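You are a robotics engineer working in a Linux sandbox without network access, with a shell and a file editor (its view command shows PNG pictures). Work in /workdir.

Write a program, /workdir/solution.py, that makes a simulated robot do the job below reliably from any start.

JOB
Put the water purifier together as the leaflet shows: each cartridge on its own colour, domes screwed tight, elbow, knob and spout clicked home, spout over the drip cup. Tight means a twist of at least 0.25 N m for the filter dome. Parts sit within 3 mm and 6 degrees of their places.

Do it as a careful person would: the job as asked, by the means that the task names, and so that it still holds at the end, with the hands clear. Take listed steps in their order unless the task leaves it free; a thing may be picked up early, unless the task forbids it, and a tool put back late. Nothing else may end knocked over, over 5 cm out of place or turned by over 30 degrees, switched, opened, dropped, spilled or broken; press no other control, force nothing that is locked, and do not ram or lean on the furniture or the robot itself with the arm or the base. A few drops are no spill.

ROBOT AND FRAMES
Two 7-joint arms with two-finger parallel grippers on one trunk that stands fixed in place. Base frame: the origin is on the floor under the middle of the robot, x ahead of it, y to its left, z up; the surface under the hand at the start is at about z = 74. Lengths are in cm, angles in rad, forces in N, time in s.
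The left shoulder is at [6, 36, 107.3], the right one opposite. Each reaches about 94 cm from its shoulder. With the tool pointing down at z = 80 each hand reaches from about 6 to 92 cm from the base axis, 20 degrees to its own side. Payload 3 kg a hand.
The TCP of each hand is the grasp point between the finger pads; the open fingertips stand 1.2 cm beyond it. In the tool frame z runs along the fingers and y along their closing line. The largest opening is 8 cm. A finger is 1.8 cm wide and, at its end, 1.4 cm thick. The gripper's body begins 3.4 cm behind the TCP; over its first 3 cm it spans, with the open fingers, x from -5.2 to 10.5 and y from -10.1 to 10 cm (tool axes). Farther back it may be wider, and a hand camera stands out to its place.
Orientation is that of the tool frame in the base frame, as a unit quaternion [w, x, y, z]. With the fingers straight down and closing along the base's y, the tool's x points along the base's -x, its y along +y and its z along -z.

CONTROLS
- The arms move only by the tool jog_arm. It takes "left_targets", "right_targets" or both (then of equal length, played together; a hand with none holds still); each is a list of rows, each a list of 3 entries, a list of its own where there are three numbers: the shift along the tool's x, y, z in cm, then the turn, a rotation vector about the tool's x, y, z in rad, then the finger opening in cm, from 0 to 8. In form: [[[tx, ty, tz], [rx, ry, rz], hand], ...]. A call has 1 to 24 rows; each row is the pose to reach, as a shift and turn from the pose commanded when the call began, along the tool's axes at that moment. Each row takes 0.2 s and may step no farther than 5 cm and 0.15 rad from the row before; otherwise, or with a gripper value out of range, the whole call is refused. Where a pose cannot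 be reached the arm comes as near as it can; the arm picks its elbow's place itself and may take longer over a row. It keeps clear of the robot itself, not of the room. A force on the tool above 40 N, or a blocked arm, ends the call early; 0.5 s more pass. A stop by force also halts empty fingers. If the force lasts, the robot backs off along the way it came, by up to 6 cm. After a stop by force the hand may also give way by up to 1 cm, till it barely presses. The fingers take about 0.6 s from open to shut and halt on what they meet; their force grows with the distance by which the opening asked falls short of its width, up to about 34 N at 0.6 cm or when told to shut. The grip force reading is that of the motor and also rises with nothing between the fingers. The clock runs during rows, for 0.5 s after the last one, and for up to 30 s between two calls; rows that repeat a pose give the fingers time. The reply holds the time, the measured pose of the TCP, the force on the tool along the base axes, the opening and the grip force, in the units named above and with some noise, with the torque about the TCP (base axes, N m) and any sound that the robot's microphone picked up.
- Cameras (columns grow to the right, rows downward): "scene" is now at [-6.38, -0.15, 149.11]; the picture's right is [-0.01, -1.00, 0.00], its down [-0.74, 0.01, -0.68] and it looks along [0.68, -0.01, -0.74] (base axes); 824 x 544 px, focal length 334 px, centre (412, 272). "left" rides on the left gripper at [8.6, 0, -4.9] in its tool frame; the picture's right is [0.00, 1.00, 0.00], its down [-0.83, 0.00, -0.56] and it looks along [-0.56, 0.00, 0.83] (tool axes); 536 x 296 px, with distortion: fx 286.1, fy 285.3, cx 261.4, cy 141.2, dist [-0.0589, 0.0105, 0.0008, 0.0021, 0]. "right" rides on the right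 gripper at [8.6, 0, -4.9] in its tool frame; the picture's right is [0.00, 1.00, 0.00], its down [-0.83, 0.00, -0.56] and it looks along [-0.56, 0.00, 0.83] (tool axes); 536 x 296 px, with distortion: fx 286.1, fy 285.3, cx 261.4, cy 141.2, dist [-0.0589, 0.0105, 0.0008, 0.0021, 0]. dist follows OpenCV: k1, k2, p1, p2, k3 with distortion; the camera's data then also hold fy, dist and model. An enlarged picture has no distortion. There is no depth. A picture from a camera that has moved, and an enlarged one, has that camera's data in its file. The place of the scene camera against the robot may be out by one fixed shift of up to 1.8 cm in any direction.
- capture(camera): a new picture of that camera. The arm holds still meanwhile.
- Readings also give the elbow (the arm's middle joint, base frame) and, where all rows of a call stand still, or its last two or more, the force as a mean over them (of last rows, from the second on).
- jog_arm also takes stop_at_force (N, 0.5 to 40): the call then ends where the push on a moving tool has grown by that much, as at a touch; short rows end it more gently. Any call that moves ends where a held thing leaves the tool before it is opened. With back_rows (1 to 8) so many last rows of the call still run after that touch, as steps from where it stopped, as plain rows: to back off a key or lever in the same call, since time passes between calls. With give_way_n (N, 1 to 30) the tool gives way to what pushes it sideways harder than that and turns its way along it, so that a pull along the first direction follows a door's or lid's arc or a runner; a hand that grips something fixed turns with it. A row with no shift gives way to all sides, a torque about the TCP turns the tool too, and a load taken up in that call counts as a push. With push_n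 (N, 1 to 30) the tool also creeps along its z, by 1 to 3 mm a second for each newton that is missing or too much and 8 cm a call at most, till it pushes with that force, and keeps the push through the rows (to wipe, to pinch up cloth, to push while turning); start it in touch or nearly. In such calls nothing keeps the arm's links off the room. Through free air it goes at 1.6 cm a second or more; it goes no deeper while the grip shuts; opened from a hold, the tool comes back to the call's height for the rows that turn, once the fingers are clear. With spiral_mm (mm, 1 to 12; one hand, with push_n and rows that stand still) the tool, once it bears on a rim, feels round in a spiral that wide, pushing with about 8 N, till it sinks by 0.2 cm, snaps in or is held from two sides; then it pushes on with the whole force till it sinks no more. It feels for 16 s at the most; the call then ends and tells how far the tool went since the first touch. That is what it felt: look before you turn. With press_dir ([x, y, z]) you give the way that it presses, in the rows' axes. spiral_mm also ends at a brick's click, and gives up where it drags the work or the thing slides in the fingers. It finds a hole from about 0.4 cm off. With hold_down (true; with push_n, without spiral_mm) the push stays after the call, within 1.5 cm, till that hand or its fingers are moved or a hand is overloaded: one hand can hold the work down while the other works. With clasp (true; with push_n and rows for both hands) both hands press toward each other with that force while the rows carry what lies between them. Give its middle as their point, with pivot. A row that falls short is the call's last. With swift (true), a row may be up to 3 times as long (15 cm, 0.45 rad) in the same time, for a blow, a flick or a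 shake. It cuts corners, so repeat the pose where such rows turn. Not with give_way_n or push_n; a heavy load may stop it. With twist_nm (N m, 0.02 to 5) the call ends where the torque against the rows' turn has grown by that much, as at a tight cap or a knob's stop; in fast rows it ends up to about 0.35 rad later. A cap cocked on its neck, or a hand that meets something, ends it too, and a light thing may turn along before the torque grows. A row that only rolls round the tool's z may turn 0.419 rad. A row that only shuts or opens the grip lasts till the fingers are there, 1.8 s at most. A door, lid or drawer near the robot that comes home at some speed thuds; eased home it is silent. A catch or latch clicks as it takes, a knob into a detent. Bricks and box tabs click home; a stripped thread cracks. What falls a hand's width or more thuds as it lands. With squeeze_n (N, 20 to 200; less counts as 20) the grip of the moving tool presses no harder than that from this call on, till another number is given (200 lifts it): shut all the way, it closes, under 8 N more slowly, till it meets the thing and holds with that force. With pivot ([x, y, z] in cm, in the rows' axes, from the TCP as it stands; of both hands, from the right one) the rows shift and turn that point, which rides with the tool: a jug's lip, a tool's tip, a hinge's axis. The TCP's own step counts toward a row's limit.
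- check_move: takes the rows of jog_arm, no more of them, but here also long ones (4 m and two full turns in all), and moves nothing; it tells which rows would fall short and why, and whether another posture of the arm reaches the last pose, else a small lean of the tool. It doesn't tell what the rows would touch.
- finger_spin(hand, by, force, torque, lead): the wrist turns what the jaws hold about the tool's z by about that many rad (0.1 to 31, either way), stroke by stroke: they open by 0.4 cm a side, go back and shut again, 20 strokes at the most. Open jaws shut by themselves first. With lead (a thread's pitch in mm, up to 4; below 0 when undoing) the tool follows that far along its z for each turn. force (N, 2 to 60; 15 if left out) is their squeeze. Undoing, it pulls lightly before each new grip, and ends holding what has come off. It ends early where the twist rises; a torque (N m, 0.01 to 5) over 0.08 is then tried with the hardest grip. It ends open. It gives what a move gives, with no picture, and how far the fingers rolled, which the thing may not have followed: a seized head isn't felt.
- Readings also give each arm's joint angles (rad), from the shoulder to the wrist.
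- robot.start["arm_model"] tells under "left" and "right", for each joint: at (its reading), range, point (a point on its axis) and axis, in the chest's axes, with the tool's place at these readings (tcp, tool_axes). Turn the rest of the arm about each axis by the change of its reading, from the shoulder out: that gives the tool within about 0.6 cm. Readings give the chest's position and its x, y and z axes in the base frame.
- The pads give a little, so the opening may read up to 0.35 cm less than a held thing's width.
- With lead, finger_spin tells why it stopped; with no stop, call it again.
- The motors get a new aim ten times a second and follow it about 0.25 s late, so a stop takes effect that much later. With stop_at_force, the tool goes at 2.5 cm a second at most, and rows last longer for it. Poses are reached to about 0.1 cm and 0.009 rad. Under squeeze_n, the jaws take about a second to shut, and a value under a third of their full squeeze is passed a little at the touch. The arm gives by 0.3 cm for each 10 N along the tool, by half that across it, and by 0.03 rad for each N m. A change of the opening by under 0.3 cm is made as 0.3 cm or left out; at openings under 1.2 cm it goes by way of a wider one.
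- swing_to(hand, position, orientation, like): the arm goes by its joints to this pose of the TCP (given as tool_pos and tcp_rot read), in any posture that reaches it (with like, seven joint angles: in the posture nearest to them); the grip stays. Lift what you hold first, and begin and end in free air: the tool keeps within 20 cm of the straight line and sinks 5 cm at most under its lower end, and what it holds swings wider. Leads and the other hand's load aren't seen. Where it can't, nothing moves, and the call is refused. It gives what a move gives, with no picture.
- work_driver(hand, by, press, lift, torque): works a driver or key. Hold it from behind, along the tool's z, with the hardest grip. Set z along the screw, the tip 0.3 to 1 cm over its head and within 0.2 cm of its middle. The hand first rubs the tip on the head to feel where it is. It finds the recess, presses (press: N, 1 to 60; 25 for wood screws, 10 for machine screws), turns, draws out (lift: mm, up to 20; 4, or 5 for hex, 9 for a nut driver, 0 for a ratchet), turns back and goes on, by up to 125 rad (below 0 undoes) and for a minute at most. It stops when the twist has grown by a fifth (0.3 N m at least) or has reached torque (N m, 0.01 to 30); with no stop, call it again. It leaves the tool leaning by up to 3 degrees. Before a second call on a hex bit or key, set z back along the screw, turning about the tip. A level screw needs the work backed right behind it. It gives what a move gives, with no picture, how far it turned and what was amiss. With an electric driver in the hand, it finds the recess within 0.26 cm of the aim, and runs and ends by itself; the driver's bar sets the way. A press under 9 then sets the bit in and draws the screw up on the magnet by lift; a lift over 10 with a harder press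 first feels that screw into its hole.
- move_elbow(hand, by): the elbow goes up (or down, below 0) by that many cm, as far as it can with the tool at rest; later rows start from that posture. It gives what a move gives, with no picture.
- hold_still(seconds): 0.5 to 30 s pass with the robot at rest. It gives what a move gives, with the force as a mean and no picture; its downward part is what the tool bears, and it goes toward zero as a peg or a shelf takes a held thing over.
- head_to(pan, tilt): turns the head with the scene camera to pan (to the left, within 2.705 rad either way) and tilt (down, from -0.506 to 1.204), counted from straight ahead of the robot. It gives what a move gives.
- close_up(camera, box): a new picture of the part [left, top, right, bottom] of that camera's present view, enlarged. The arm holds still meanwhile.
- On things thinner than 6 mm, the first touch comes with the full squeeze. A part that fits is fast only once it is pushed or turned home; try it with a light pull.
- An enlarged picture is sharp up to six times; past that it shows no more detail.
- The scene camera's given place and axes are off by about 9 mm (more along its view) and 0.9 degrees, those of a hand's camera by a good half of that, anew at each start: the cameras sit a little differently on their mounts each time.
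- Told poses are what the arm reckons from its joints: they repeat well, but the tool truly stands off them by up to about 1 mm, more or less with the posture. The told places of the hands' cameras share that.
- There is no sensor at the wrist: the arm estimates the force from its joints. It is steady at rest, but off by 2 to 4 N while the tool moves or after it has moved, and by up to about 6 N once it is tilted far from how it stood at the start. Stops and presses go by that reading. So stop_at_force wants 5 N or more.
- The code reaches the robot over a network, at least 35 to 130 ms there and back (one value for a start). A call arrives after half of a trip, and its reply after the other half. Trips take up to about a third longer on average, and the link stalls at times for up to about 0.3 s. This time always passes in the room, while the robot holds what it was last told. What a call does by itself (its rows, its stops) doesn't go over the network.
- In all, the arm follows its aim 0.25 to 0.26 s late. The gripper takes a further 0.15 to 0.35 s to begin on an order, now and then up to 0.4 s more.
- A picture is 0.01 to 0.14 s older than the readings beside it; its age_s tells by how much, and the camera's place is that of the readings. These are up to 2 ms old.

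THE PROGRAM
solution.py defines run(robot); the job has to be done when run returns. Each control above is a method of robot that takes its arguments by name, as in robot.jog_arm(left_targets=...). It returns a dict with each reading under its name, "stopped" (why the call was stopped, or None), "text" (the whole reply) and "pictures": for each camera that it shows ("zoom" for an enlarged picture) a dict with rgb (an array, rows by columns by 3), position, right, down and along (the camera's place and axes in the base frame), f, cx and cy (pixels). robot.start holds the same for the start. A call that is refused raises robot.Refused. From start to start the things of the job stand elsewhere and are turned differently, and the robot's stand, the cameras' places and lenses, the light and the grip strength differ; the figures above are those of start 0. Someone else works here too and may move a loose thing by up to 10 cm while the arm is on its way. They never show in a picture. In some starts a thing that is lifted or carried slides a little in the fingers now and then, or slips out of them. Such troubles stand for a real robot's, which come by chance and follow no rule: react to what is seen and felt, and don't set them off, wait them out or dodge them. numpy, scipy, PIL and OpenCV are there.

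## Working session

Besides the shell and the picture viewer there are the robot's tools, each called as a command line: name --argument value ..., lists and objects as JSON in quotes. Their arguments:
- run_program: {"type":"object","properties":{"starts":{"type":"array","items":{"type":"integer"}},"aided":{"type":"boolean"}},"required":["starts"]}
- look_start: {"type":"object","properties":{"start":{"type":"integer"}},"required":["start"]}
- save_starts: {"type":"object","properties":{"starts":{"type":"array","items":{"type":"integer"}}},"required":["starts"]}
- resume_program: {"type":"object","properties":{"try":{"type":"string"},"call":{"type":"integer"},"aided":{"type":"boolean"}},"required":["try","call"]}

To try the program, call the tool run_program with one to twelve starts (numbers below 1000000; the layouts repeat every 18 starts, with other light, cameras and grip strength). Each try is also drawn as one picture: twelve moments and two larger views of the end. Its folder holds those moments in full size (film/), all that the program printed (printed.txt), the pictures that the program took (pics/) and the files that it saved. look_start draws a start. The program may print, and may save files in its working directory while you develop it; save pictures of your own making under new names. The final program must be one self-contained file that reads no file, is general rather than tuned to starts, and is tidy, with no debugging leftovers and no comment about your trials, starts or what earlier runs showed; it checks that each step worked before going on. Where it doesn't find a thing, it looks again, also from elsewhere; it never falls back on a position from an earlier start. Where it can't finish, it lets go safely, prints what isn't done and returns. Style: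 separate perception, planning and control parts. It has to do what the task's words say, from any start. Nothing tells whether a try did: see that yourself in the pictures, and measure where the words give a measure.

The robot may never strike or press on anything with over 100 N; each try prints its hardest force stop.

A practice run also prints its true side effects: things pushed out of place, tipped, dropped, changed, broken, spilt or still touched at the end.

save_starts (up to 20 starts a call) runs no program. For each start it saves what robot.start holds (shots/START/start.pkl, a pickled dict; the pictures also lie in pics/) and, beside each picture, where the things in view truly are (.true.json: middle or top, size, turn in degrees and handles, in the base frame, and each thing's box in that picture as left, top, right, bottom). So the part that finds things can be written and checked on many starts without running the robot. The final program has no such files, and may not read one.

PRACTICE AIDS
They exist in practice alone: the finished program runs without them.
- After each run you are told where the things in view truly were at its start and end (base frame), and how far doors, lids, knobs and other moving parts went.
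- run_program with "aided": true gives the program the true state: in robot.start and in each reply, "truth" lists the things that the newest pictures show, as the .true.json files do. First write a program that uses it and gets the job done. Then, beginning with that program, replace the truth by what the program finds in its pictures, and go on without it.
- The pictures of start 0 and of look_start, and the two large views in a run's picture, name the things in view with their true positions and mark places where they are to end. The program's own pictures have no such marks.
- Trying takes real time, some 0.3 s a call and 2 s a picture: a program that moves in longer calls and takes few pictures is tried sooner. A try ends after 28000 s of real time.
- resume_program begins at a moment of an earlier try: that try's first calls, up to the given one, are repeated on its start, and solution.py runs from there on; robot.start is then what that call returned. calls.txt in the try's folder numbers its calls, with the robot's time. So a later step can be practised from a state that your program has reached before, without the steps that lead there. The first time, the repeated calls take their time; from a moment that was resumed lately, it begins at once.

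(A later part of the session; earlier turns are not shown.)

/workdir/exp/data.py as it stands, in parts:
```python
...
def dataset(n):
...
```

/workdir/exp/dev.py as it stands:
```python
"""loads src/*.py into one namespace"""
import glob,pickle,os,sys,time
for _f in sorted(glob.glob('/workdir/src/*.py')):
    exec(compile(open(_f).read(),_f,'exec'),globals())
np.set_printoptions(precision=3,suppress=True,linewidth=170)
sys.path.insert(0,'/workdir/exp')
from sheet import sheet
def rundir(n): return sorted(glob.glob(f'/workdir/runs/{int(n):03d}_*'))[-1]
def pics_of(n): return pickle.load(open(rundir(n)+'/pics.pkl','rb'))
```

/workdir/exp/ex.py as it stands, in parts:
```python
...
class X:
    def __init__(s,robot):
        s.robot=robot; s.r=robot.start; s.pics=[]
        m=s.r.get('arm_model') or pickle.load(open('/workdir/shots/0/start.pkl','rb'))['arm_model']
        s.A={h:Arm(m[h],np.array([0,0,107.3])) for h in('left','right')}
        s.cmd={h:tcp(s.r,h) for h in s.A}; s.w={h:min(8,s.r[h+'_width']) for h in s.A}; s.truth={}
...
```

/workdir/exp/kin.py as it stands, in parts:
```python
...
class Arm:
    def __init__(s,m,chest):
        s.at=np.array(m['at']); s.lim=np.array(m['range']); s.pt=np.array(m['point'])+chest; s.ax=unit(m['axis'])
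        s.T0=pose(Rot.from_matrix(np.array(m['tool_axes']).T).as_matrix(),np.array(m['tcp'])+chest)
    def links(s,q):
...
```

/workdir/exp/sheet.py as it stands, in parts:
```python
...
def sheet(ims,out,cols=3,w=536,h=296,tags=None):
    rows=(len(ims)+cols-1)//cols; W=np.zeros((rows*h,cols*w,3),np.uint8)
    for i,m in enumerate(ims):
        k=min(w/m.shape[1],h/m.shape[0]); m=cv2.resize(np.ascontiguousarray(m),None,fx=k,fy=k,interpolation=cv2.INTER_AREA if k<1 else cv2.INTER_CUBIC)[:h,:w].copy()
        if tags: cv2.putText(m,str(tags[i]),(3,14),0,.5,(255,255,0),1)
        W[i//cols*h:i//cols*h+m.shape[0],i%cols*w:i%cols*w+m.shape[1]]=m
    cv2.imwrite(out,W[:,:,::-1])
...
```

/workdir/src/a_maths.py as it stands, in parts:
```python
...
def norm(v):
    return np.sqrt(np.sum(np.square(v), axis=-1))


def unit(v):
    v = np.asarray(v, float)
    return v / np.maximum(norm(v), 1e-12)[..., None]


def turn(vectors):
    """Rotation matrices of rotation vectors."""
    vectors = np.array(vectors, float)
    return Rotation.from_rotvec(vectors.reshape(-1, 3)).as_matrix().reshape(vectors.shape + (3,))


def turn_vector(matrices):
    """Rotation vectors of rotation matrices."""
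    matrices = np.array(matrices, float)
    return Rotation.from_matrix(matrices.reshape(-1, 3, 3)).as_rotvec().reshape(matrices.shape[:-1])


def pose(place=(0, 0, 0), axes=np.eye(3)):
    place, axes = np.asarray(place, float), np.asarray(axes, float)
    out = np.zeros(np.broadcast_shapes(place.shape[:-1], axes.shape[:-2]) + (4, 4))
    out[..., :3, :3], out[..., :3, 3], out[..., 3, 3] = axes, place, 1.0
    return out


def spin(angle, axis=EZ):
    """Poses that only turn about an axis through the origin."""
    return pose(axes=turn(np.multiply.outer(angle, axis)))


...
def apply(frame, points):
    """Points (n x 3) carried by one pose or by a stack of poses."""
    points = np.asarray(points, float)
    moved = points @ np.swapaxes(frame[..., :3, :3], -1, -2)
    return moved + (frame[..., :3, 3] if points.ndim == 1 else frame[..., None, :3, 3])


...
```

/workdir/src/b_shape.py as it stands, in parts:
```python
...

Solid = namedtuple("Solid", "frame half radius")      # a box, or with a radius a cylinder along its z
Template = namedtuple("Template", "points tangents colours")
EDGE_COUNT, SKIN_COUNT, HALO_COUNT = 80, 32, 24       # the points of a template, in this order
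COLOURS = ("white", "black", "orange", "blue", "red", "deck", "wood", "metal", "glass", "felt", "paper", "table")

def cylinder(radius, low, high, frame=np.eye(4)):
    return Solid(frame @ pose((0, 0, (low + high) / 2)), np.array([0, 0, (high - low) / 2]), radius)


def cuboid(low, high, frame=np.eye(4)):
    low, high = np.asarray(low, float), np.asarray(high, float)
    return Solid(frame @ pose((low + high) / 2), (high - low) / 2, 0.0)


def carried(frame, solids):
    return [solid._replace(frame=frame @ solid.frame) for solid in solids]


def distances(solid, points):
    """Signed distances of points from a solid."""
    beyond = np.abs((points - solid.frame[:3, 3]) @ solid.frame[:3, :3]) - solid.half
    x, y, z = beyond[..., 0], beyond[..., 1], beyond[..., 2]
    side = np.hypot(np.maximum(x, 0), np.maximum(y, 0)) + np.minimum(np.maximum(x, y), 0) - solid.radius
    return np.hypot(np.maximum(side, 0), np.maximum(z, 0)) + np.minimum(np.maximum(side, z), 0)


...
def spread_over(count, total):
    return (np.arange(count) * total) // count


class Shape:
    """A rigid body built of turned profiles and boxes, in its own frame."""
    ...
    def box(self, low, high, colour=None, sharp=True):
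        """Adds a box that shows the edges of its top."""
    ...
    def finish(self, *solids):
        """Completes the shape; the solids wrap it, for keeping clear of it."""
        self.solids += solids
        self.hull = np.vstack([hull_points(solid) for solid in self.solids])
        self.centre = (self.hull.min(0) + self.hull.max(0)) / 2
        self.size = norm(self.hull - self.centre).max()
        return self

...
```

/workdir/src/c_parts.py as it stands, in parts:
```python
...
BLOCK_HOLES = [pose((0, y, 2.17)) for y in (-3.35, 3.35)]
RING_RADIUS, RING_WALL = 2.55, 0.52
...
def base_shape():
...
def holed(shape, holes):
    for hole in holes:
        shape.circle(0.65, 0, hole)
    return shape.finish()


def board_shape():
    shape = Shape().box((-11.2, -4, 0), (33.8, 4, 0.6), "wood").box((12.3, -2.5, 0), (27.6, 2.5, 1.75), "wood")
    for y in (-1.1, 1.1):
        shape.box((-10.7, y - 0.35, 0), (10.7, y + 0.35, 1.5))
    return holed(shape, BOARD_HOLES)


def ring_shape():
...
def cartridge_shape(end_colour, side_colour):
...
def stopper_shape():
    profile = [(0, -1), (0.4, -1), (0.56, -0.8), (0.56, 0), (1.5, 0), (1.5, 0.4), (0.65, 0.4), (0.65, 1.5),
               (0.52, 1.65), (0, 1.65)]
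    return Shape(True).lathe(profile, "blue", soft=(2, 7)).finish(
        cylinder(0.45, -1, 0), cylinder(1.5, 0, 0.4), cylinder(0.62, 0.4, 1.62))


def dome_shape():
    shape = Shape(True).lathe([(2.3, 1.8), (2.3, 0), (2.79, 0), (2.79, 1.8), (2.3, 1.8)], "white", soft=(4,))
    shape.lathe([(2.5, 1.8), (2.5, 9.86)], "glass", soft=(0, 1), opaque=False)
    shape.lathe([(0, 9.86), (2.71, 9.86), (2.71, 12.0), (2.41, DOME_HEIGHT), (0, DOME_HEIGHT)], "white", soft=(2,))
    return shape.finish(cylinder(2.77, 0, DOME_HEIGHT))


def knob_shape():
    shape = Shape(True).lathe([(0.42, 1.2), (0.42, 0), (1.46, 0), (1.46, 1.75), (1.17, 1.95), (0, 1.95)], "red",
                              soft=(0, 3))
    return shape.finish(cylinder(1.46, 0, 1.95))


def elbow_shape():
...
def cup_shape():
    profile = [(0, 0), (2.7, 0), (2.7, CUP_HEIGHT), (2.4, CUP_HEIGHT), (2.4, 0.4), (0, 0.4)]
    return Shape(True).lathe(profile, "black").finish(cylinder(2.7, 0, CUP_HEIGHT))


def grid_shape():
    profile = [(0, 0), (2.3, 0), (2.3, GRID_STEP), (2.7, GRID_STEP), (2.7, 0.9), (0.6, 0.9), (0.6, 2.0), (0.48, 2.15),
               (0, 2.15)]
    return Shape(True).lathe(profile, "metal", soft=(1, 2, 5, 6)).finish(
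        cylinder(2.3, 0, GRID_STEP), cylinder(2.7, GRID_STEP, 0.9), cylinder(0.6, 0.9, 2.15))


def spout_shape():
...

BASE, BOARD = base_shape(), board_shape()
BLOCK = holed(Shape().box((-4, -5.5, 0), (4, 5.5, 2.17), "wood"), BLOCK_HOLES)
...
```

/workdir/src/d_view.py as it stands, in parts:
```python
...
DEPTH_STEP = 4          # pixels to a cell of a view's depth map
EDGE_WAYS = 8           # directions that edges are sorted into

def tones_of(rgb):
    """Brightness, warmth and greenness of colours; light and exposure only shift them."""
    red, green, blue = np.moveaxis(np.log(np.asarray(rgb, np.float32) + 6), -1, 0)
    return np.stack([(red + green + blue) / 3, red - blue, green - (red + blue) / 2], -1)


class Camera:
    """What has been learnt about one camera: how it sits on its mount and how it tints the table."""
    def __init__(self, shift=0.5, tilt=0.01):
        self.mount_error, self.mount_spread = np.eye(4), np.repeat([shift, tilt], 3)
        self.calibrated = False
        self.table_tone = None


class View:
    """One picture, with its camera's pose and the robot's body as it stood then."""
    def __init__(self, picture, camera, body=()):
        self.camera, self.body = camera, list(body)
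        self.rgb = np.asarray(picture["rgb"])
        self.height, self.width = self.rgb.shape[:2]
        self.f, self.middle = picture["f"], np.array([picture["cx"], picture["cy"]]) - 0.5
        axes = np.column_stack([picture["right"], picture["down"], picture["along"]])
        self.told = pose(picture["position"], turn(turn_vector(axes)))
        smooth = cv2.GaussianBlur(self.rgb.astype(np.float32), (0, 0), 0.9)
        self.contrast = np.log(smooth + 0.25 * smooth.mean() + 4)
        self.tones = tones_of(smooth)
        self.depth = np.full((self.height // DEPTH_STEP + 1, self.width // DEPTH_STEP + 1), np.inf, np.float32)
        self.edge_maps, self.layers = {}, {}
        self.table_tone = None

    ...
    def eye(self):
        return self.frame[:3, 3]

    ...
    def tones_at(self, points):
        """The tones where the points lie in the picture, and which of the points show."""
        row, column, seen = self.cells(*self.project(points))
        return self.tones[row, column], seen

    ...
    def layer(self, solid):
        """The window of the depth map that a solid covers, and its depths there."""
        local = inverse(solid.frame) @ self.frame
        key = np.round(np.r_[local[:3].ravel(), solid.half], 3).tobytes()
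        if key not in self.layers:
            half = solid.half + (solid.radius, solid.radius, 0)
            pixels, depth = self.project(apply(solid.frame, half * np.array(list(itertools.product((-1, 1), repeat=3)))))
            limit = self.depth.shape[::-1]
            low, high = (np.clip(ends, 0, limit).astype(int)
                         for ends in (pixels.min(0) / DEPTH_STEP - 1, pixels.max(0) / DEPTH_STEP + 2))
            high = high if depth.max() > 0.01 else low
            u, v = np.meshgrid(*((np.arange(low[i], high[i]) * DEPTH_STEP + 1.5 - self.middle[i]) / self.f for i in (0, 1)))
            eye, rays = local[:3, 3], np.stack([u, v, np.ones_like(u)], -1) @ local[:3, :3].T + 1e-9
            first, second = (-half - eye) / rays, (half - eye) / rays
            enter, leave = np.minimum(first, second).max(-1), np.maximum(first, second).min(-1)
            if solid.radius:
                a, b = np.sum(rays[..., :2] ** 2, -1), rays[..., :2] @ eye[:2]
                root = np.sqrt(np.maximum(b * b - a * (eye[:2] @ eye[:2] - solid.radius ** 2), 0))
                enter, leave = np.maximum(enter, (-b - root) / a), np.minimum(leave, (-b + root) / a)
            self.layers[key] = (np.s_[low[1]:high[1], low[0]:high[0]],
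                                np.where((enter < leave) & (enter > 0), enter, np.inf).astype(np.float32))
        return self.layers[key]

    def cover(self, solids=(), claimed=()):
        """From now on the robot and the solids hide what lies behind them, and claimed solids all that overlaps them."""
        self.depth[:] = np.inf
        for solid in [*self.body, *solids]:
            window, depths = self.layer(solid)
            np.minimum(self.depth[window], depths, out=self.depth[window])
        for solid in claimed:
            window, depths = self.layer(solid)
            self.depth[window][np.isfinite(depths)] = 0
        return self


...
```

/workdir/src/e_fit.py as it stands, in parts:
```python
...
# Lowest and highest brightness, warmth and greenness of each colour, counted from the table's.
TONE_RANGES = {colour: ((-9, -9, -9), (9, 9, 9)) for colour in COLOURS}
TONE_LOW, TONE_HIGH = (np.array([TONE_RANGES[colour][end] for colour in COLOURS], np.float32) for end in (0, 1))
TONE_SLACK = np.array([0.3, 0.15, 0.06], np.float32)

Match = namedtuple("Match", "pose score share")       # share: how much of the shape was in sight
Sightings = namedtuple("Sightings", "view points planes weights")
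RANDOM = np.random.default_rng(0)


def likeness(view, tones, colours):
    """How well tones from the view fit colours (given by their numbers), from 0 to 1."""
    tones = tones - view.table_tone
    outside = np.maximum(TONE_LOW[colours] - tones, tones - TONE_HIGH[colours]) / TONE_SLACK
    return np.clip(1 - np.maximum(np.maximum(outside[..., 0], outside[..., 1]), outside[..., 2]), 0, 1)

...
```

View /workdir/pics/s.png

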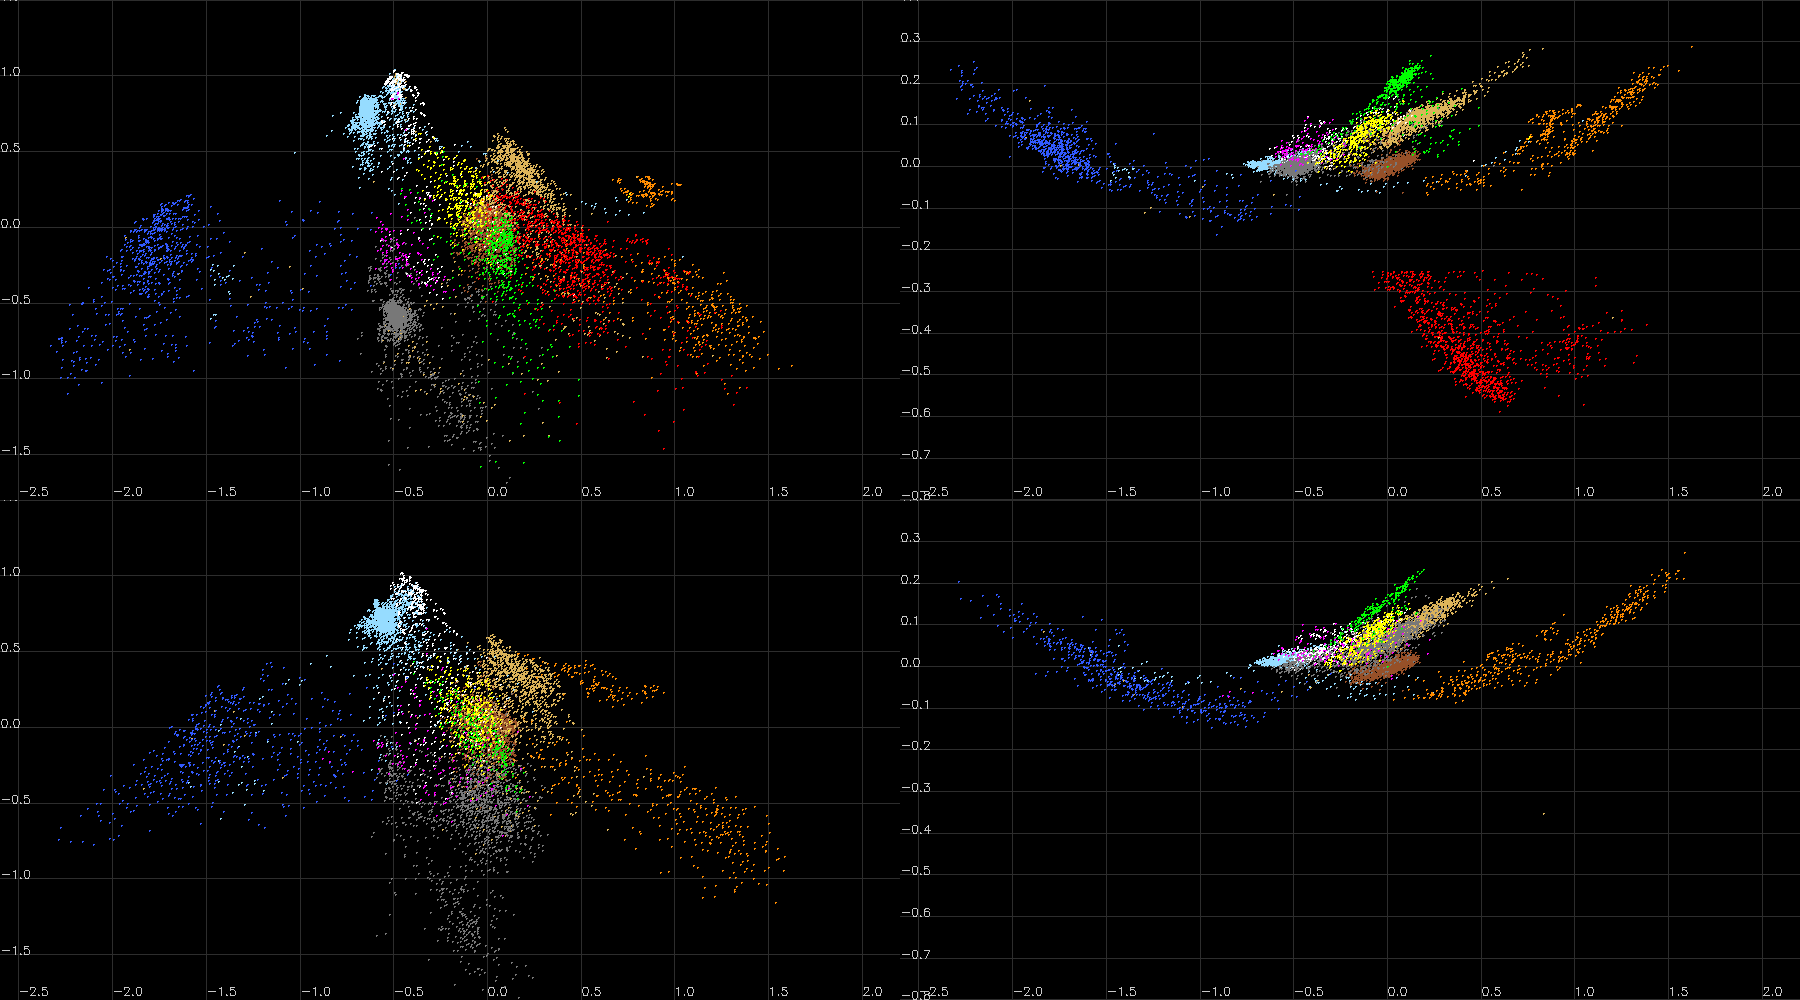

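```bash
cd /workdir && python3 - <<'E'
import pickle,numpy as np
s=pickle.load(open('shots/0/start.pkl','rb'))
m=s['arm_model']['right']
for k in m: print(' ',k,m[k])
print(s['arm_model']['left'].keys(), s['arm_model'].keys(), [k for k in s])
p='src/e_fit.py'; s=open(p).read()
a=s.index("TONE_RANGES = "); b=s.index("TONE_LOW")
s=s[:a]+'''TONE_RANGES = {
    "white": ((0.25, -0.6, 0.06), (3.0, -0.1, 0.2)),
    "black": ((-5.0, -0.7, 0.04), (-0.42, 0.15, 0.2)),
    "orange": ((-2.0, 0.5, -0.22), (1.0, 3.0, 0.04)),
    "blue": ((-2.0, -4.0, 0.08), (0.7, -0.9, 1.0)),
    "red": ((-2.0, 0.45, -1.0), (0.7, 2.0, -0.32)),
    "deck": ((0.3, -0.8, 0.08), (1.2, -0.48, 0.2)),
    "wood": ((-0.1, 0.0, 0.055), (0.7, 0.6, 0.13)),
    "metal": ((-2.0, -0.6, 0.08), (2.0, 0.3, 0.3)),
    "glass": ((-0.6, -0.65, 0.06), (0.5, -0.15, 0.25)),
    "felt": ((-0.2, -0.35, 0.06), (0.6, 0.05, 0.15)),
    "table": ((-0.9, -0.2, -0.05), (0.35, 0.3, 0.025)),
}
'''+s[b:]
s=s.replace("np.array([0.3, 0.15, 0.06], np.float32)","np.array([0.25, 0.12, 0.035], np.float32)")
open(p,'w').write(s)
p='src/b_shape.py'; s=open(p).read()
s=s.replace('"felt", "paper", "table")','"felt", "table")')
s=s.replace('''      # a box, or with a radius a cylinder along its z''','''      # a box; with a radius a cylinder along its z, or a ball''')
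s=s.replace('''def carried(''','''def ball(centre, radius):
    return Solid(pose(centre), np.zeros(3), radius)


def carried(''')
s=s.replace('''    """Signed distances of points from a solid."""
''','''    """Signed distances of points from a solid."""
    if not solid.half[2]:
        return norm(points - solid.frame[:3, 3]) - solid.radius
''')
open(p,'w').write(s)
p='src/d_view.py'; s=open(p).read()
s=s.replace("green - (red + blue) / 2], -1)","green - 0.7 * red - 0.3 * blue], -1)")
s=s.replace('''            half = solid.half + (solid.radius, solid.radius, 0)
''','''            axes = 2 if solid.half[2] else 3
            half = solid.half + solid.radius * (np.arange(3) < axes)
''')
s=s.replace('''                a, b = np.sum(rays[..., :2] ** 2, -1), rays[..., :2] @ eye[:2]
                root = np.sqrt(np.maximum(b * b - a * (eye[:2] @ eye[:2] - solid.radius ** 2), 0))
''','''                a, b = np.sum(rays[..., :axes] ** 2, -1), rays[..., :axes] @ eye[:axes]
                root = np.sqrt(np.maximum(b * b - a * (eye[:axes] @ eye[:axes] - solid.radius ** 2), 0))
''')
s=s.replace('''        self.camera, self.body = camera, list(body)
''','''        self.camera = camera
''')
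s=s.replace('''        self.table_tone = None

    @property
    def frame''','''        self.table_tone = self.gauged_tone()
        self.body_depth = self.depth.copy()
        self.body_depth, self.layers = self.cover(body).depth.copy(), {}

    def gauged_tone(self):
        """The tone that the table has at this picture's exposure."""
        tones, known = self.tones[::6, ::6].reshape(-1, 3), self.camera.table_tone
        if known is None:
            return None
        for offset, least in (((0, 0, 0), 0.03), (DECK_TONE, 0.05)):
            alike = np.all(np.abs(tones - known - offset)[:, 1:] < (0.16, 0.03), 1)
            if alike.mean() > least:
                return np.float32([np.median(tones[alike, 0]) - offset[0], *known[1:]])
        return np.float32([tones[:, 0].mean() - 0.2, *known[1:]])

    def learn_table_tone(self, points):
        """Takes the commonest tone at the points for the table's."""
        tones, seen = self.tones_at(points)
        tones = tones[seen][spread_over(600, seen.sum())]
        alike = np.all(np.abs(tones[:, None] - tones) < (0.4, 0.12, 0.025), -1)
        self.table_tone = self.camera.table_tone = np.median(tones[alike[alike.sum(1).argmax()]], 0)

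    @property
    def frame''')
s=s.replace('''        self.depth[:] = np.inf
        for solid in [*self.body, *solids]:''','''        self.depth[:] = self.body_depth
        for solid in solids:''')
s=s.replace('''EDGE_WAYS = 8 ''','''DECK_TONE = (0.72, -0.58, 0.13)
EDGE_WAYS = 8 ''')
open(p,'w').write(s)
p='src/c_parts.py'; s=open(p).read()
s=s.replace('"paper"','"white"')
s=s[:s.index("BASE, BOARD = ")]+'''# A grip: the tool's pose on the part, the width held, the opening to come and go with, how far the hand
# backs off along its fingers before it rises, how much it is disliked, and whether it may put the part home.
Grip = namedtuple("Grip", "frame width opening back cost final")
DOWN = pose(axes=np.diag([-1.0, 1.0, -1.0]))


def grip(height, lean, width, room, final=False, cost=0.0, out=0.0, side=0.0, bearing=0, back=0.0):
    """A grip across the part's axis. The hand leans from that axis by so many degrees, below 0 with its camera under."""
    frame = spin(np.radians(bearing)) @ pose((out * np.sign(lean), side, height)) @ spin(np.radians(lean), EY) @ DOWN
    return Grip(frame, width, min(width + room, 8.0), back, cost, final)


def top_grips(heights, width, room, most=25):
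    """Grips from above; heights gives the TCP's height for each lean."""
    return [grip(height, sign * lean, width, room, lean <= most)
            for lean, height in heights.items() for sign in ((1, -1) if lean else (1,))]


def side_grips(height, leans, width, room, **rest):
    return [grip(height, sign * lean, width, room, **rest) for lean in leans for sign in (1, -1)]


def tilted(degrees, axis=EY):
    return spin(np.radians(degrees), axis)


class Kind:
    """A kind of part: its shape, the ways it lies on a flat top, and its grips."""

    def __init__(self, name, shape, rests=(np.eye(4),), grips=(), squeeze=20, flops=(), plug=False, reversible=False):
        self.name, self.shape, self.grips, self.squeeze = name, shape, list(grips), squeeze
        self.plug = plug                                                  # it can stand in a hole
        self.rests = [self.grounded(rest) for rest in rests]
        self.flops = [(self.grounded(rest), self.rests[index]) for rest, index in flops]   # let go so, it falls so
        self.symmetries = spin(np.arange(24 if shape.is_round else 1) * np.pi / 12)
        if reversible:
            self.symmetries = np.vstack([self.symmetries, pose(2 * shape.centre) @ tilted(180) @ self.symmetries])

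    def grounded(self, rest):
        """The pose moved so that the part's middle is over the origin and its lowest point at height 0."""
        return pose((*-apply(rest, self.shape.centre)[:2], -apply(rest, self.shape.hull)[:, 2].min())) @ rest

    def headings(self, rest, step):
        """The turns about the vertical that make a rest pose look different."""
        if self.shape.is_round and abs(rest[2, 2]) > 0.999:
            return np.eye(4)[None]
        return spin(np.arange(0, 2 * np.pi - 1e-6, step))


def cartridge_kind(colour, side_colour):
    grips = top_grips({0: 7.3, 20: 7.3}, 3.7, 2.0) + side_grips(6.6, (45, 60, 90), 3.7, 2.0, cost=0.3)
    return Kind(f"{colour} cartridge", cartridge_shape(colour, side_colour), [tilted(0), tilted(90)], grips,
                reversible=True)


def elbow_grips():
    grips = []
    for bearing, side in ((90, -0.875), (-90, 0.875)):
        place = dict(width=3.85, room=1.8, bearing=bearing, side=side)
        grips += [grip(2.6, 0, final=True, **place), grip(2.3, 65, out=0.65, cost=0.5, **place)]
        grips += [grip(2.3, -lean, out=0.65, final=lean <= 45, cost=0.5, **place) for lean in (38, 45, 55)]
        grips += [grip(2.2, lean, out=0.5, **place) for lean in (90, -90, 115, -70)]
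    return grips


def spout_grips():
    grips = []
    for bearing in (0, 180):
        grips.append(grip(9.3, 0, 0.9, 2.2, final=True, bearing=bearing)._replace(frame=pose((0.3, 0, 9.3))
                                                                                 @ spin(np.radians(bearing)) @ DOWN))
        grips += [grip(4.6, lean, 0.9, 2.2, out=0.3, bearing=bearing + 90, back=4.0)
                  for lean in (-45, -55, -65, 70, 100, -100, 125)]
    return grips


BASE = Kind("purifier base", base_shape())
BOARD = Kind("board", board_shape())
BLOCK = Kind("block", holed(Shape().box((-4, -5.5, 0), (4, 5.5, 2.17), "wood"), BLOCK_HOLES))
LEAFLET = Kind("leaflet", Shape().box((-21, 0, -0.3), (21, 30, 0), "white").finish(), [tilted(60, EX)])
RING = Kind("sealing ring", ring_shape(), squeeze=200,
            grips=[grip(1.27, 0, 0.45, 1.55, final=True, side=side) for side in (RING_RADIUS, -RING_RADIUS)])
CARTRIDGES = {colour: cartridge_kind(colour, side)
              for colour, side in (("white", "felt"), ("black", "black"), ("orange", "orange"))}
STOPPER = Kind("stopper", stopper_shape(), [tilted(0), tilted(43), tilted(127), tilted(180)],
               top_grips({0: 1.75, 20: 1.98, 40: 2.0}, 1.3, 1.5, most=40)
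               + side_grips(0.2, (82, 97, 112, 135), 3.0, 1.6, out=0.35, cost=0.5),
               squeeze=200, flops=[(tilted(62), 1)])
DOME = Kind("filter dome", dome_shape(), [tilted(0), tilted(90.3), tilted(180)],
            top_grips({0: 11.1, 20: 11.1}, 5.4, 2.0, most=0) + side_grips(10.9, (35, 45, 60), 5.4, 2.0)
            + side_grips(6.0, (65, 90, 115, 130), 5.0, 2.2, cost=0.5) + side_grips(1.2, (135,), 5.6, 2.0, cost=0.5),
            squeeze=200)
KNOB = Kind("knob", knob_shape(), [tilted(0), tilted(90), tilted(180)],
            top_grips({0: 1.45, 12: 1.6, 25: 1.7, 45: 1.7}, 2.9, 1.6)
            + side_grips(0.9, (60, 90), 2.9, 1.6, out=0.2, cost=0.5) + side_grips(0.3, (135,), 2.9, 1.6, cost=0.5),
            squeeze=200)
ELBOW = Kind("hose elbow", elbow_shape(), [tilted(90 * side, EX) @ tilted(-5 * side, EZ) for side in (1, -1)],
             elbow_grips(), squeeze=200, plug=True)
CUP = Kind("drip cup", cup_shape(), [tilted(0), tilted(90), tilted(180)],
           top_grips({0: 1.95, 12: 2.1, 25: 2.2, 45: 1.7}, 5.4, 1.6) + side_grips(0.1, (135,), 5.4, 1.6, cost=0.5))
GRID = Kind("drip grid", grid_shape(), [tilted(0), tilted(151)],
            top_grips({0: 2.25, 12: 2.4, 25: 2.5, 45: 2.55}, 1.2, 1.8)
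            + side_grips(0.5, (105, 120), 5.4, 1.6, out=0.3, cost=0.5), squeeze=200, flops=[(tilted(62), 0)])
SPOUT = Kind("spout", spout_shape(), [tilted(99.3 * side, EX) @ tilted(-2 * side, EZ) for side in (1, -1)],
             spout_grips(), squeeze=200, plug=True)
KIT = [*CARTRIDGES.values(), DOME, DOME, DOME, RING, RING, RING, ELBOW, STOPPER, STOPPER, STOPPER, KNOB, CUP, GRID, SPOUT]
'''
s=s.replace('''        grips.append(grip(9.3, 0, 0.9, 2.2, final=True, bearing=bearing)._replace(frame=pose((0.3, 0, 9.3))
                                                                                 @ spin(np.radians(bearing)) @ DOWN))
''','''        grips.append(Grip(pose((0.3, 0, 9.3)) @ tilted(bearing, EZ) @ DOWN, 0.9, 3.0, 0.0, 0.0, True))
''')
open(p,'w').write(s)
E
cat > src/f_arm.py <<'E'
# ======================================================================================
# The arms: kinematics, and the balls that wrap them
# ======================================================================================

CAMERA_MOUNT = pose((8.6, 0, -4.9), np.array([(0, 1, 0), (-0.8265, 0, -0.563), (-0.563, 0, 0.8265)]).T)
EASY_POSTURE = np.array([0, 0.1, 0, 2.1, 0, 1.0, -0.8])
JOINT_WEIGHTS = np.array([1.0, 1.0, 1.0, 0.8, 0.5, 0.5, 0.35])

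# Balls in the tool's frame as x, y, z and radius: the gripper's body, its block, the camera and the wrist.
HAND_BALLS = np.array([(0, y, -5.6, 2.25) for y in np.linspace(-8.3, 8.3, 11)]
                      + [(0, y, -7.6, 3.2) for y in np.linspace(-7.3, 7.3, 7)]
                      + [(-4.2, y, z, 1.25) for y in (-0.8, 0.8) for z in (-5.9, -7.6)]
                      + [(8.76, 0, -5.15, 1.9), (6.5, 0, -7.0, 1.3), (4.5, 0, -8.5, 1.6), (0, 0, -13, 4.8)]
                      + [(0, y, -12.6, 2.6) for y in (-6.5, 6.5)])
# Balls of one finger, with y counted from its pad.
FINGER_BALLS = np.array([(x, y, 0.9, 0.33) for x in (-0.6, 0, 0.6) for y in (0.33, 1.05)]
                        + [(x, 0.72, 0.0, 0.72) for x in (-0.25, 0.25)]
                        + [(0, 1.0, -1.1, 1.0), (0, 1.45, -2.3, 1.25)])


def gripper_balls(opening):
    """The balls of both fingers and of the hand, in the tool's frame."""
    finger = FINGER_BALLS + (0, opening / 2, 0, 0)
    return np.vstack([finger, finger * (1, -1, 1, 1), HAND_BALLS])


def finger_solids(tool, opening):
    """The fingers as the hand's own camera sees them."""
    solids = []
    for side in (tool, tool @ spin(np.pi)):
        pad = side @ pose((0, opening / 2, 0))
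        solids += [cuboid((-0.95, 0, -0.8), (0.95, 1.45, 1.25), pad), cuboid((-1.1, 0.3, -3.4), (1.1, 2.4, -0.8), pad)]
    return solids


def pose_errors(wanted, actual):
    """Shifts in m and turns in rad from the actual poses to the wanted ones."""
    twist = wanted[..., :3, :3] @ np.swapaxes(actual[..., :3, :3], -1, -2)
    sine = (twist - np.swapaxes(twist, -1, -2))[..., (2, 0, 1), (1, 2, 0)] / 2
    angle = np.arctan2(norm(sine), (np.trace(twist, axis1=-2, axis2=-1) - 1) / 2)
    return np.concatenate([(wanted - actual)[..., :3, 3] / 100, unit(sine) * angle[..., None]], -1)


class Arm:
    """One arm's kinematics. Postures are seven joint angles, or stacks of them."""

    def __init__(self, model, chest, inward):
        self.at, self.limits = np.array(model["at"]), np.array(model["range"]).T
        self.points, self.axes = apply(chest, model["point"]), unit(model["axis"]) @ chest[:3, :3].T
        self.tool_at = chest @ pose(model["tcp"], turn(turn_vector(np.transpose(model["tool_axes"]))))
        self.screws = np.zeros((7, 4, 4))
        self.screws[:, :3, :3] = np.cross(np.eye(3), self.axes[:, None])
        self.screws[:, :3, 3] = np.cross(self.points, self.axes)
        self.shoulder = self.points[0]
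        self.column = [cylinder(8.0, -34, 6, pose(self.shoulder)), cylinder(11.0, -34, -26, pose(self.shoulder))]
        self.links, self.balls = self.wrapping(inward)

    def wrapping(self, inward):
        """The balls round the arm at the model's posture, and the link that carries each."""
        shoulder, _, upper, elbow, wrist, _, flange = self.points
        back = unit((elbow - wrist) @ self.axes[4] * self.axes[4])
        panel, up = self.axes[5] * np.sign(self.axes[5] @ inward), -self.tool_at[:3, 2]
        balls = [(0, shoulder + side * self.axes[1], 6.3) for side in (-7, 7)]
        balls += [(1, shoulder + share * (upper - shoulder), 6.3) for share in (0.4, 0.6, 0.8)]
        balls += [(2, elbow + side * self.axes[3], 6.3) for side in (-5.5, 0, 5.5)]
        balls += [(4, wrist + far * back + side * panel, radius) for far, side, radius in
                  ((32, 0, 6.3), (26, 0, 6.0), (21, 2, 6.0), (16, 6, 4.8), (11, 8.5, 4.3), (6, 9, 4.3), (0, 8, 5.4))]
        balls += [(5, wrist, 5.4), (5, flange + 14.2 * up, 5.2), (5, flange + 9 * up, 5.2)]
        return np.array([link for link, _, _ in balls]), np.array([(*centre, radius) for _, centre, radius in balls])

    def motions(self, postures):
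        """How each link has moved from the model's posture."""
        angles = (postures - self.at)[..., None, None]
        motions = np.eye(4) + np.sin(angles) * self.screws + (1 - np.cos(angles)) * (self.screws @ self.screws)
        for joint in range(1, 7):
            motions[..., joint, :, :] = motions[..., joint - 1, :, :] @ motions[..., joint, :, :]
        return motions

    def tool(self, postures):
        return self.motions(postures)[..., 6, :, :] @ self.tool_at

    def ball_centres(self, postures):
        motions = self.motions(postures)[..., self.links, :3, :]
        return (motions[..., :3] @ self.balls[:, :3, None])[..., 0] + motions[..., 3]

    def body(self, posture, opening=None):
        """The arm as solids; given the opening, with its gripper."""
        balls = [ball(*pair) for pair in zip(self.ball_centres(posture), self.balls[:, 3])]
        if opening is not None:
            balls += carried(self.tool(posture), [ball(row[:3], row[3]) for row in gripper_balls(opening)])
        return balls + self.column

    def freedom(self, postures):
        """How far the nearest joint is from its limit, or the arm from being stretched."""
        return np.minimum(np.minimum(postures - self.limits[0], self.limits[1] - postures).min(-1), postures[..., 3] - 0.5)

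    def solve(self, tools, postures, rounds=25):
        """Moves the postures by least steps to the tool's poses, as the robot does; tells which get there."""
        postures = np.array(postures, float)
        for _ in range(rounds + 1):
            motions = self.motions(postures)
            actual = motions[..., 6, :, :] @ self.tool_at
            errors = pose_errors(tools, actual)
            if _ == rounds or np.abs(errors).max() < 1e-4:
                break
            axes = (motions[..., :3, :3] @ self.axes[..., None])[..., 0]
            points = (motions[..., :3, :3] @ self.points[..., None])[..., 0] + motions[..., :3, 3]
            rates = np.concatenate([np.cross(axes, actual[..., None, :3, 3] - points) / 100, axes], -1)
            step = (rates @ np.linalg.solve(np.swapaxes(rates, -1, -2) @ rates + 1e-4 * np.eye(6), errors[..., None]))[..., 0]
            step /= np.maximum(np.abs(step).max(-1, keepdims=True) / 0.35, 1)
            postures = np.clip(postures + step, *self.limits)
        return postures, norm(errors) < 2e-3

    def follow(self, tools, posture):
        """The postures that the arm takes as its tool passes through the poses, and whether it gets to all of them."""
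        postures, arrives = [], True
        for tool in tools:
            posture, there = self.solve(tool, posture, 5)
            postures.append(posture)
            arrives = arrives & there
        return np.array(postures), arrives

    def postures_for(self, tools, swivels=(0.0, -0.8, 0.8)):
        """For each swivel of the elbow and each pose a posture, and whether it reaches the pose."""
        seeds = np.tile(EASY_POSTURE, (len(swivels), len(tools), 1))
        reach, swivel = tools[:, :3, 3] - 20 * tools[:, :3, 2] - self.shoulder, np.array(swivels)[:, None]
        seeds[..., 0] = np.sign(self.axes[0, 2]) * np.arctan2(reach[:, 1], reach[:, 0]) + swivel
        seeds[..., 2] = -swivel * np.sign(self.axes[0] @ self.axes[2])
        twist = np.swapaxes(self.tool(seeds)[..., :3, :3], -1, -2) @ tools[:, :3, :3]
        roll = np.arctan2(twist[..., 1, 0] - twist[..., 0, 1], twist[..., 0, 0] + twist[..., 1, 1])
        seeds[..., 6] += roll * np.sign(self.axes[6] @ self.tool_at[:3, 2])
        return self.solve(tools, np.clip(seeds, self.limits[0] + 0.2, self.limits[1] - 0.2))
E
cat >> exp/data.py <<'E'
_S=pickle.load(open('/workdir/shots/0/start.pkl','rb'))
ARMS={h:Arm(_S['arm_model'][h],pose((0,0,107.3)),EY*(-1 if h=='left' else 1)) for h in HANDS}
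def body_of(p,cam):
    out=[]
    for h in HANDS:
        if h==cam: out+=finger_solids(p['tool'][h],p['width'][h])
        else: out+=ARMS[h].body(p['q'][h],p['width'][h])
    return out
E
cat > exp/v5.py <<'E'
from data import *
ims=[]
ps=[dataset(n)[0] for n in (1,3,6,8)]+[p for p in pics_of(9)+pics_of(10) if p['cam']=='scene'][:1]+[dataset(3)[2]['left']]+[p for p in pics_of(11) if p['cam']=='right'][2:20:6]
for p in ps:
    t=time.time(); v=View(p,Camera(),body_of(p,p['cam'])); m=cv2.resize(np.isfinite(v.depth).astype(np.uint8),None,fx=4,fy=4,interpolation=cv2.INTER_NEAREST)[:v.height,:v.width]
    im=v.rgb.copy(); im[cv2.morphologyEx(m,cv2.MORPH_GRADIENT,np.ones((3,3)))>0]=(0,255,0); ims.append(im); print(time.time()-t)
sheet(ims,'/workdir/pics/s.png',3,620,410)
for k in (ELBOW,SPOUT):
    for r in k.rests: print(k.name,r[:3,3],r[2,:3])
A=ARMS['right']; T=pose(np.random.rand(500,3)*[50,60,10]+[30,-60,76])@spin(np.random.rand(500)*7)@spin(np.random.rand(500)*.8,EY)@DOWN
t=time.time(); q,ok=A.postures_for(T); print(time.time()-t,ok.mean(1),ok.any(0).mean(),np.abs(A.tool(q)-T)[ok].max())
E
cd exp && python3 v5.py
```

```text
  at [0.05777, 0.04276, 0.0178, 2.07328, -0.00052, 1.02433, 0.07645]
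  range [[-2.86234, 2.86234], [-1.72788, 1.72788], [-2.86234, 2.86234], [0.10472, 3.03687], [-2.86234, 2.86234], [-0.57596, 3.12414], [-3.64774, 2.07694]]
  point [[6.0, -36.0, 0.0], [6.0, -36.0, 0.0], [7.35, -35.92, 31.57], [15.57, -35.3, 31.22], [52.57, -32.48, 18.35], [52.57, -32.48, 18.35], [61.36, -31.81, 7.66]]
  axis [[0.0, 0.0, 1.0], [-0.0578, 0.9983, 0.0], [0.0428, 0.0025, 0.9991], [-0.0756, 0.9971, 0.0008], [0.8525, 0.065, -0.5187], [-0.0759, 0.9971, 0.0003], [0.0011, 0.0004, -1.0]]
  slides [False, False, False, False, False, False, False]
  tcp [61.37, -31.81, -2.34]
  tool_axes [[-1.0, 0.0006, -0.0011], [0.0006, 1.0, 0.0004], [0.0011, 0.0004, -1.0]]
dict_keys(['at', 'range', 'point', 'axis', 'slides', 'tcp', 'tool_axes']) dict_keys(['left', 'right']) ['stopped', 'text', 'clock', 'left_tool_pos', 'left_tcp_rot', 'left_ft_force', 'left_moment', 'left_width', 'left_gripper_force', 'left_joint angles', 'left_elbow', 'right_tool_pos', 'right_tcp_rot', 'right_ft_force', 'right_moment', 'right_width', 'right_gripper_force', 'right_joint angles', 'right_elbow', 'chest position', 'chest axes', 'head pan, tilt', 'pictures', 'arm_model']
0.04249691963195801
0.036171674728393555
0.03549361228942871
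0.02980327606201172
0.03548765182495117
0.011309623718261719Traceback (most recent call last):
  File "/workdir/exp/v5.py", line 5, in <module>
    t=time.time(); v=View(p,Camera(),body_of(p,p['cam'])); m=cv2.resize(np.isfinite(v.depth).astype(np.uint8),None,fx=4,fy=4,interpolation=cv2.INTER_NEAREST)[:v.height,:v.width]
                                     ~~~~~~~^^^^^^^^^^^^
  File "/workdir/exp/data.py", line 28, in body_of
    else: out+=ARMS[h].body(p['q'][h],p['width'][h])
                            ~^^^^^
KeyError: 'q'
```

```bash
cd /workdir/exp && sed -i "s/        else: out+=ARMS\[h\].body/        elif 'q' in p: out+=ARMS[h].body/" data.py && python3 v5.py
```

```text
0.04932284355163574
0.04065418243408203
0.03917431831359863
0.03374290466308594
0.038637638092041016
0.011998891830444336
0.0043697357177734375
0.0042383670806884766
hose elbow [-0.872  1.05   1.046] [-0.087  0.996  0.   ]
hose elbow [-0.872 -1.05   1.046] [-0.087 -0.996  0.   ]
spout [-2.923  4.794  2.333] [-0.034  0.986 -0.162]
spout [-2.923 -4.794  2.333] [-0.034 -0.986 -0.162]
0.0939035415649414 [0.918 0.924 0.9  ] 0.942 0.06385657181820648
```

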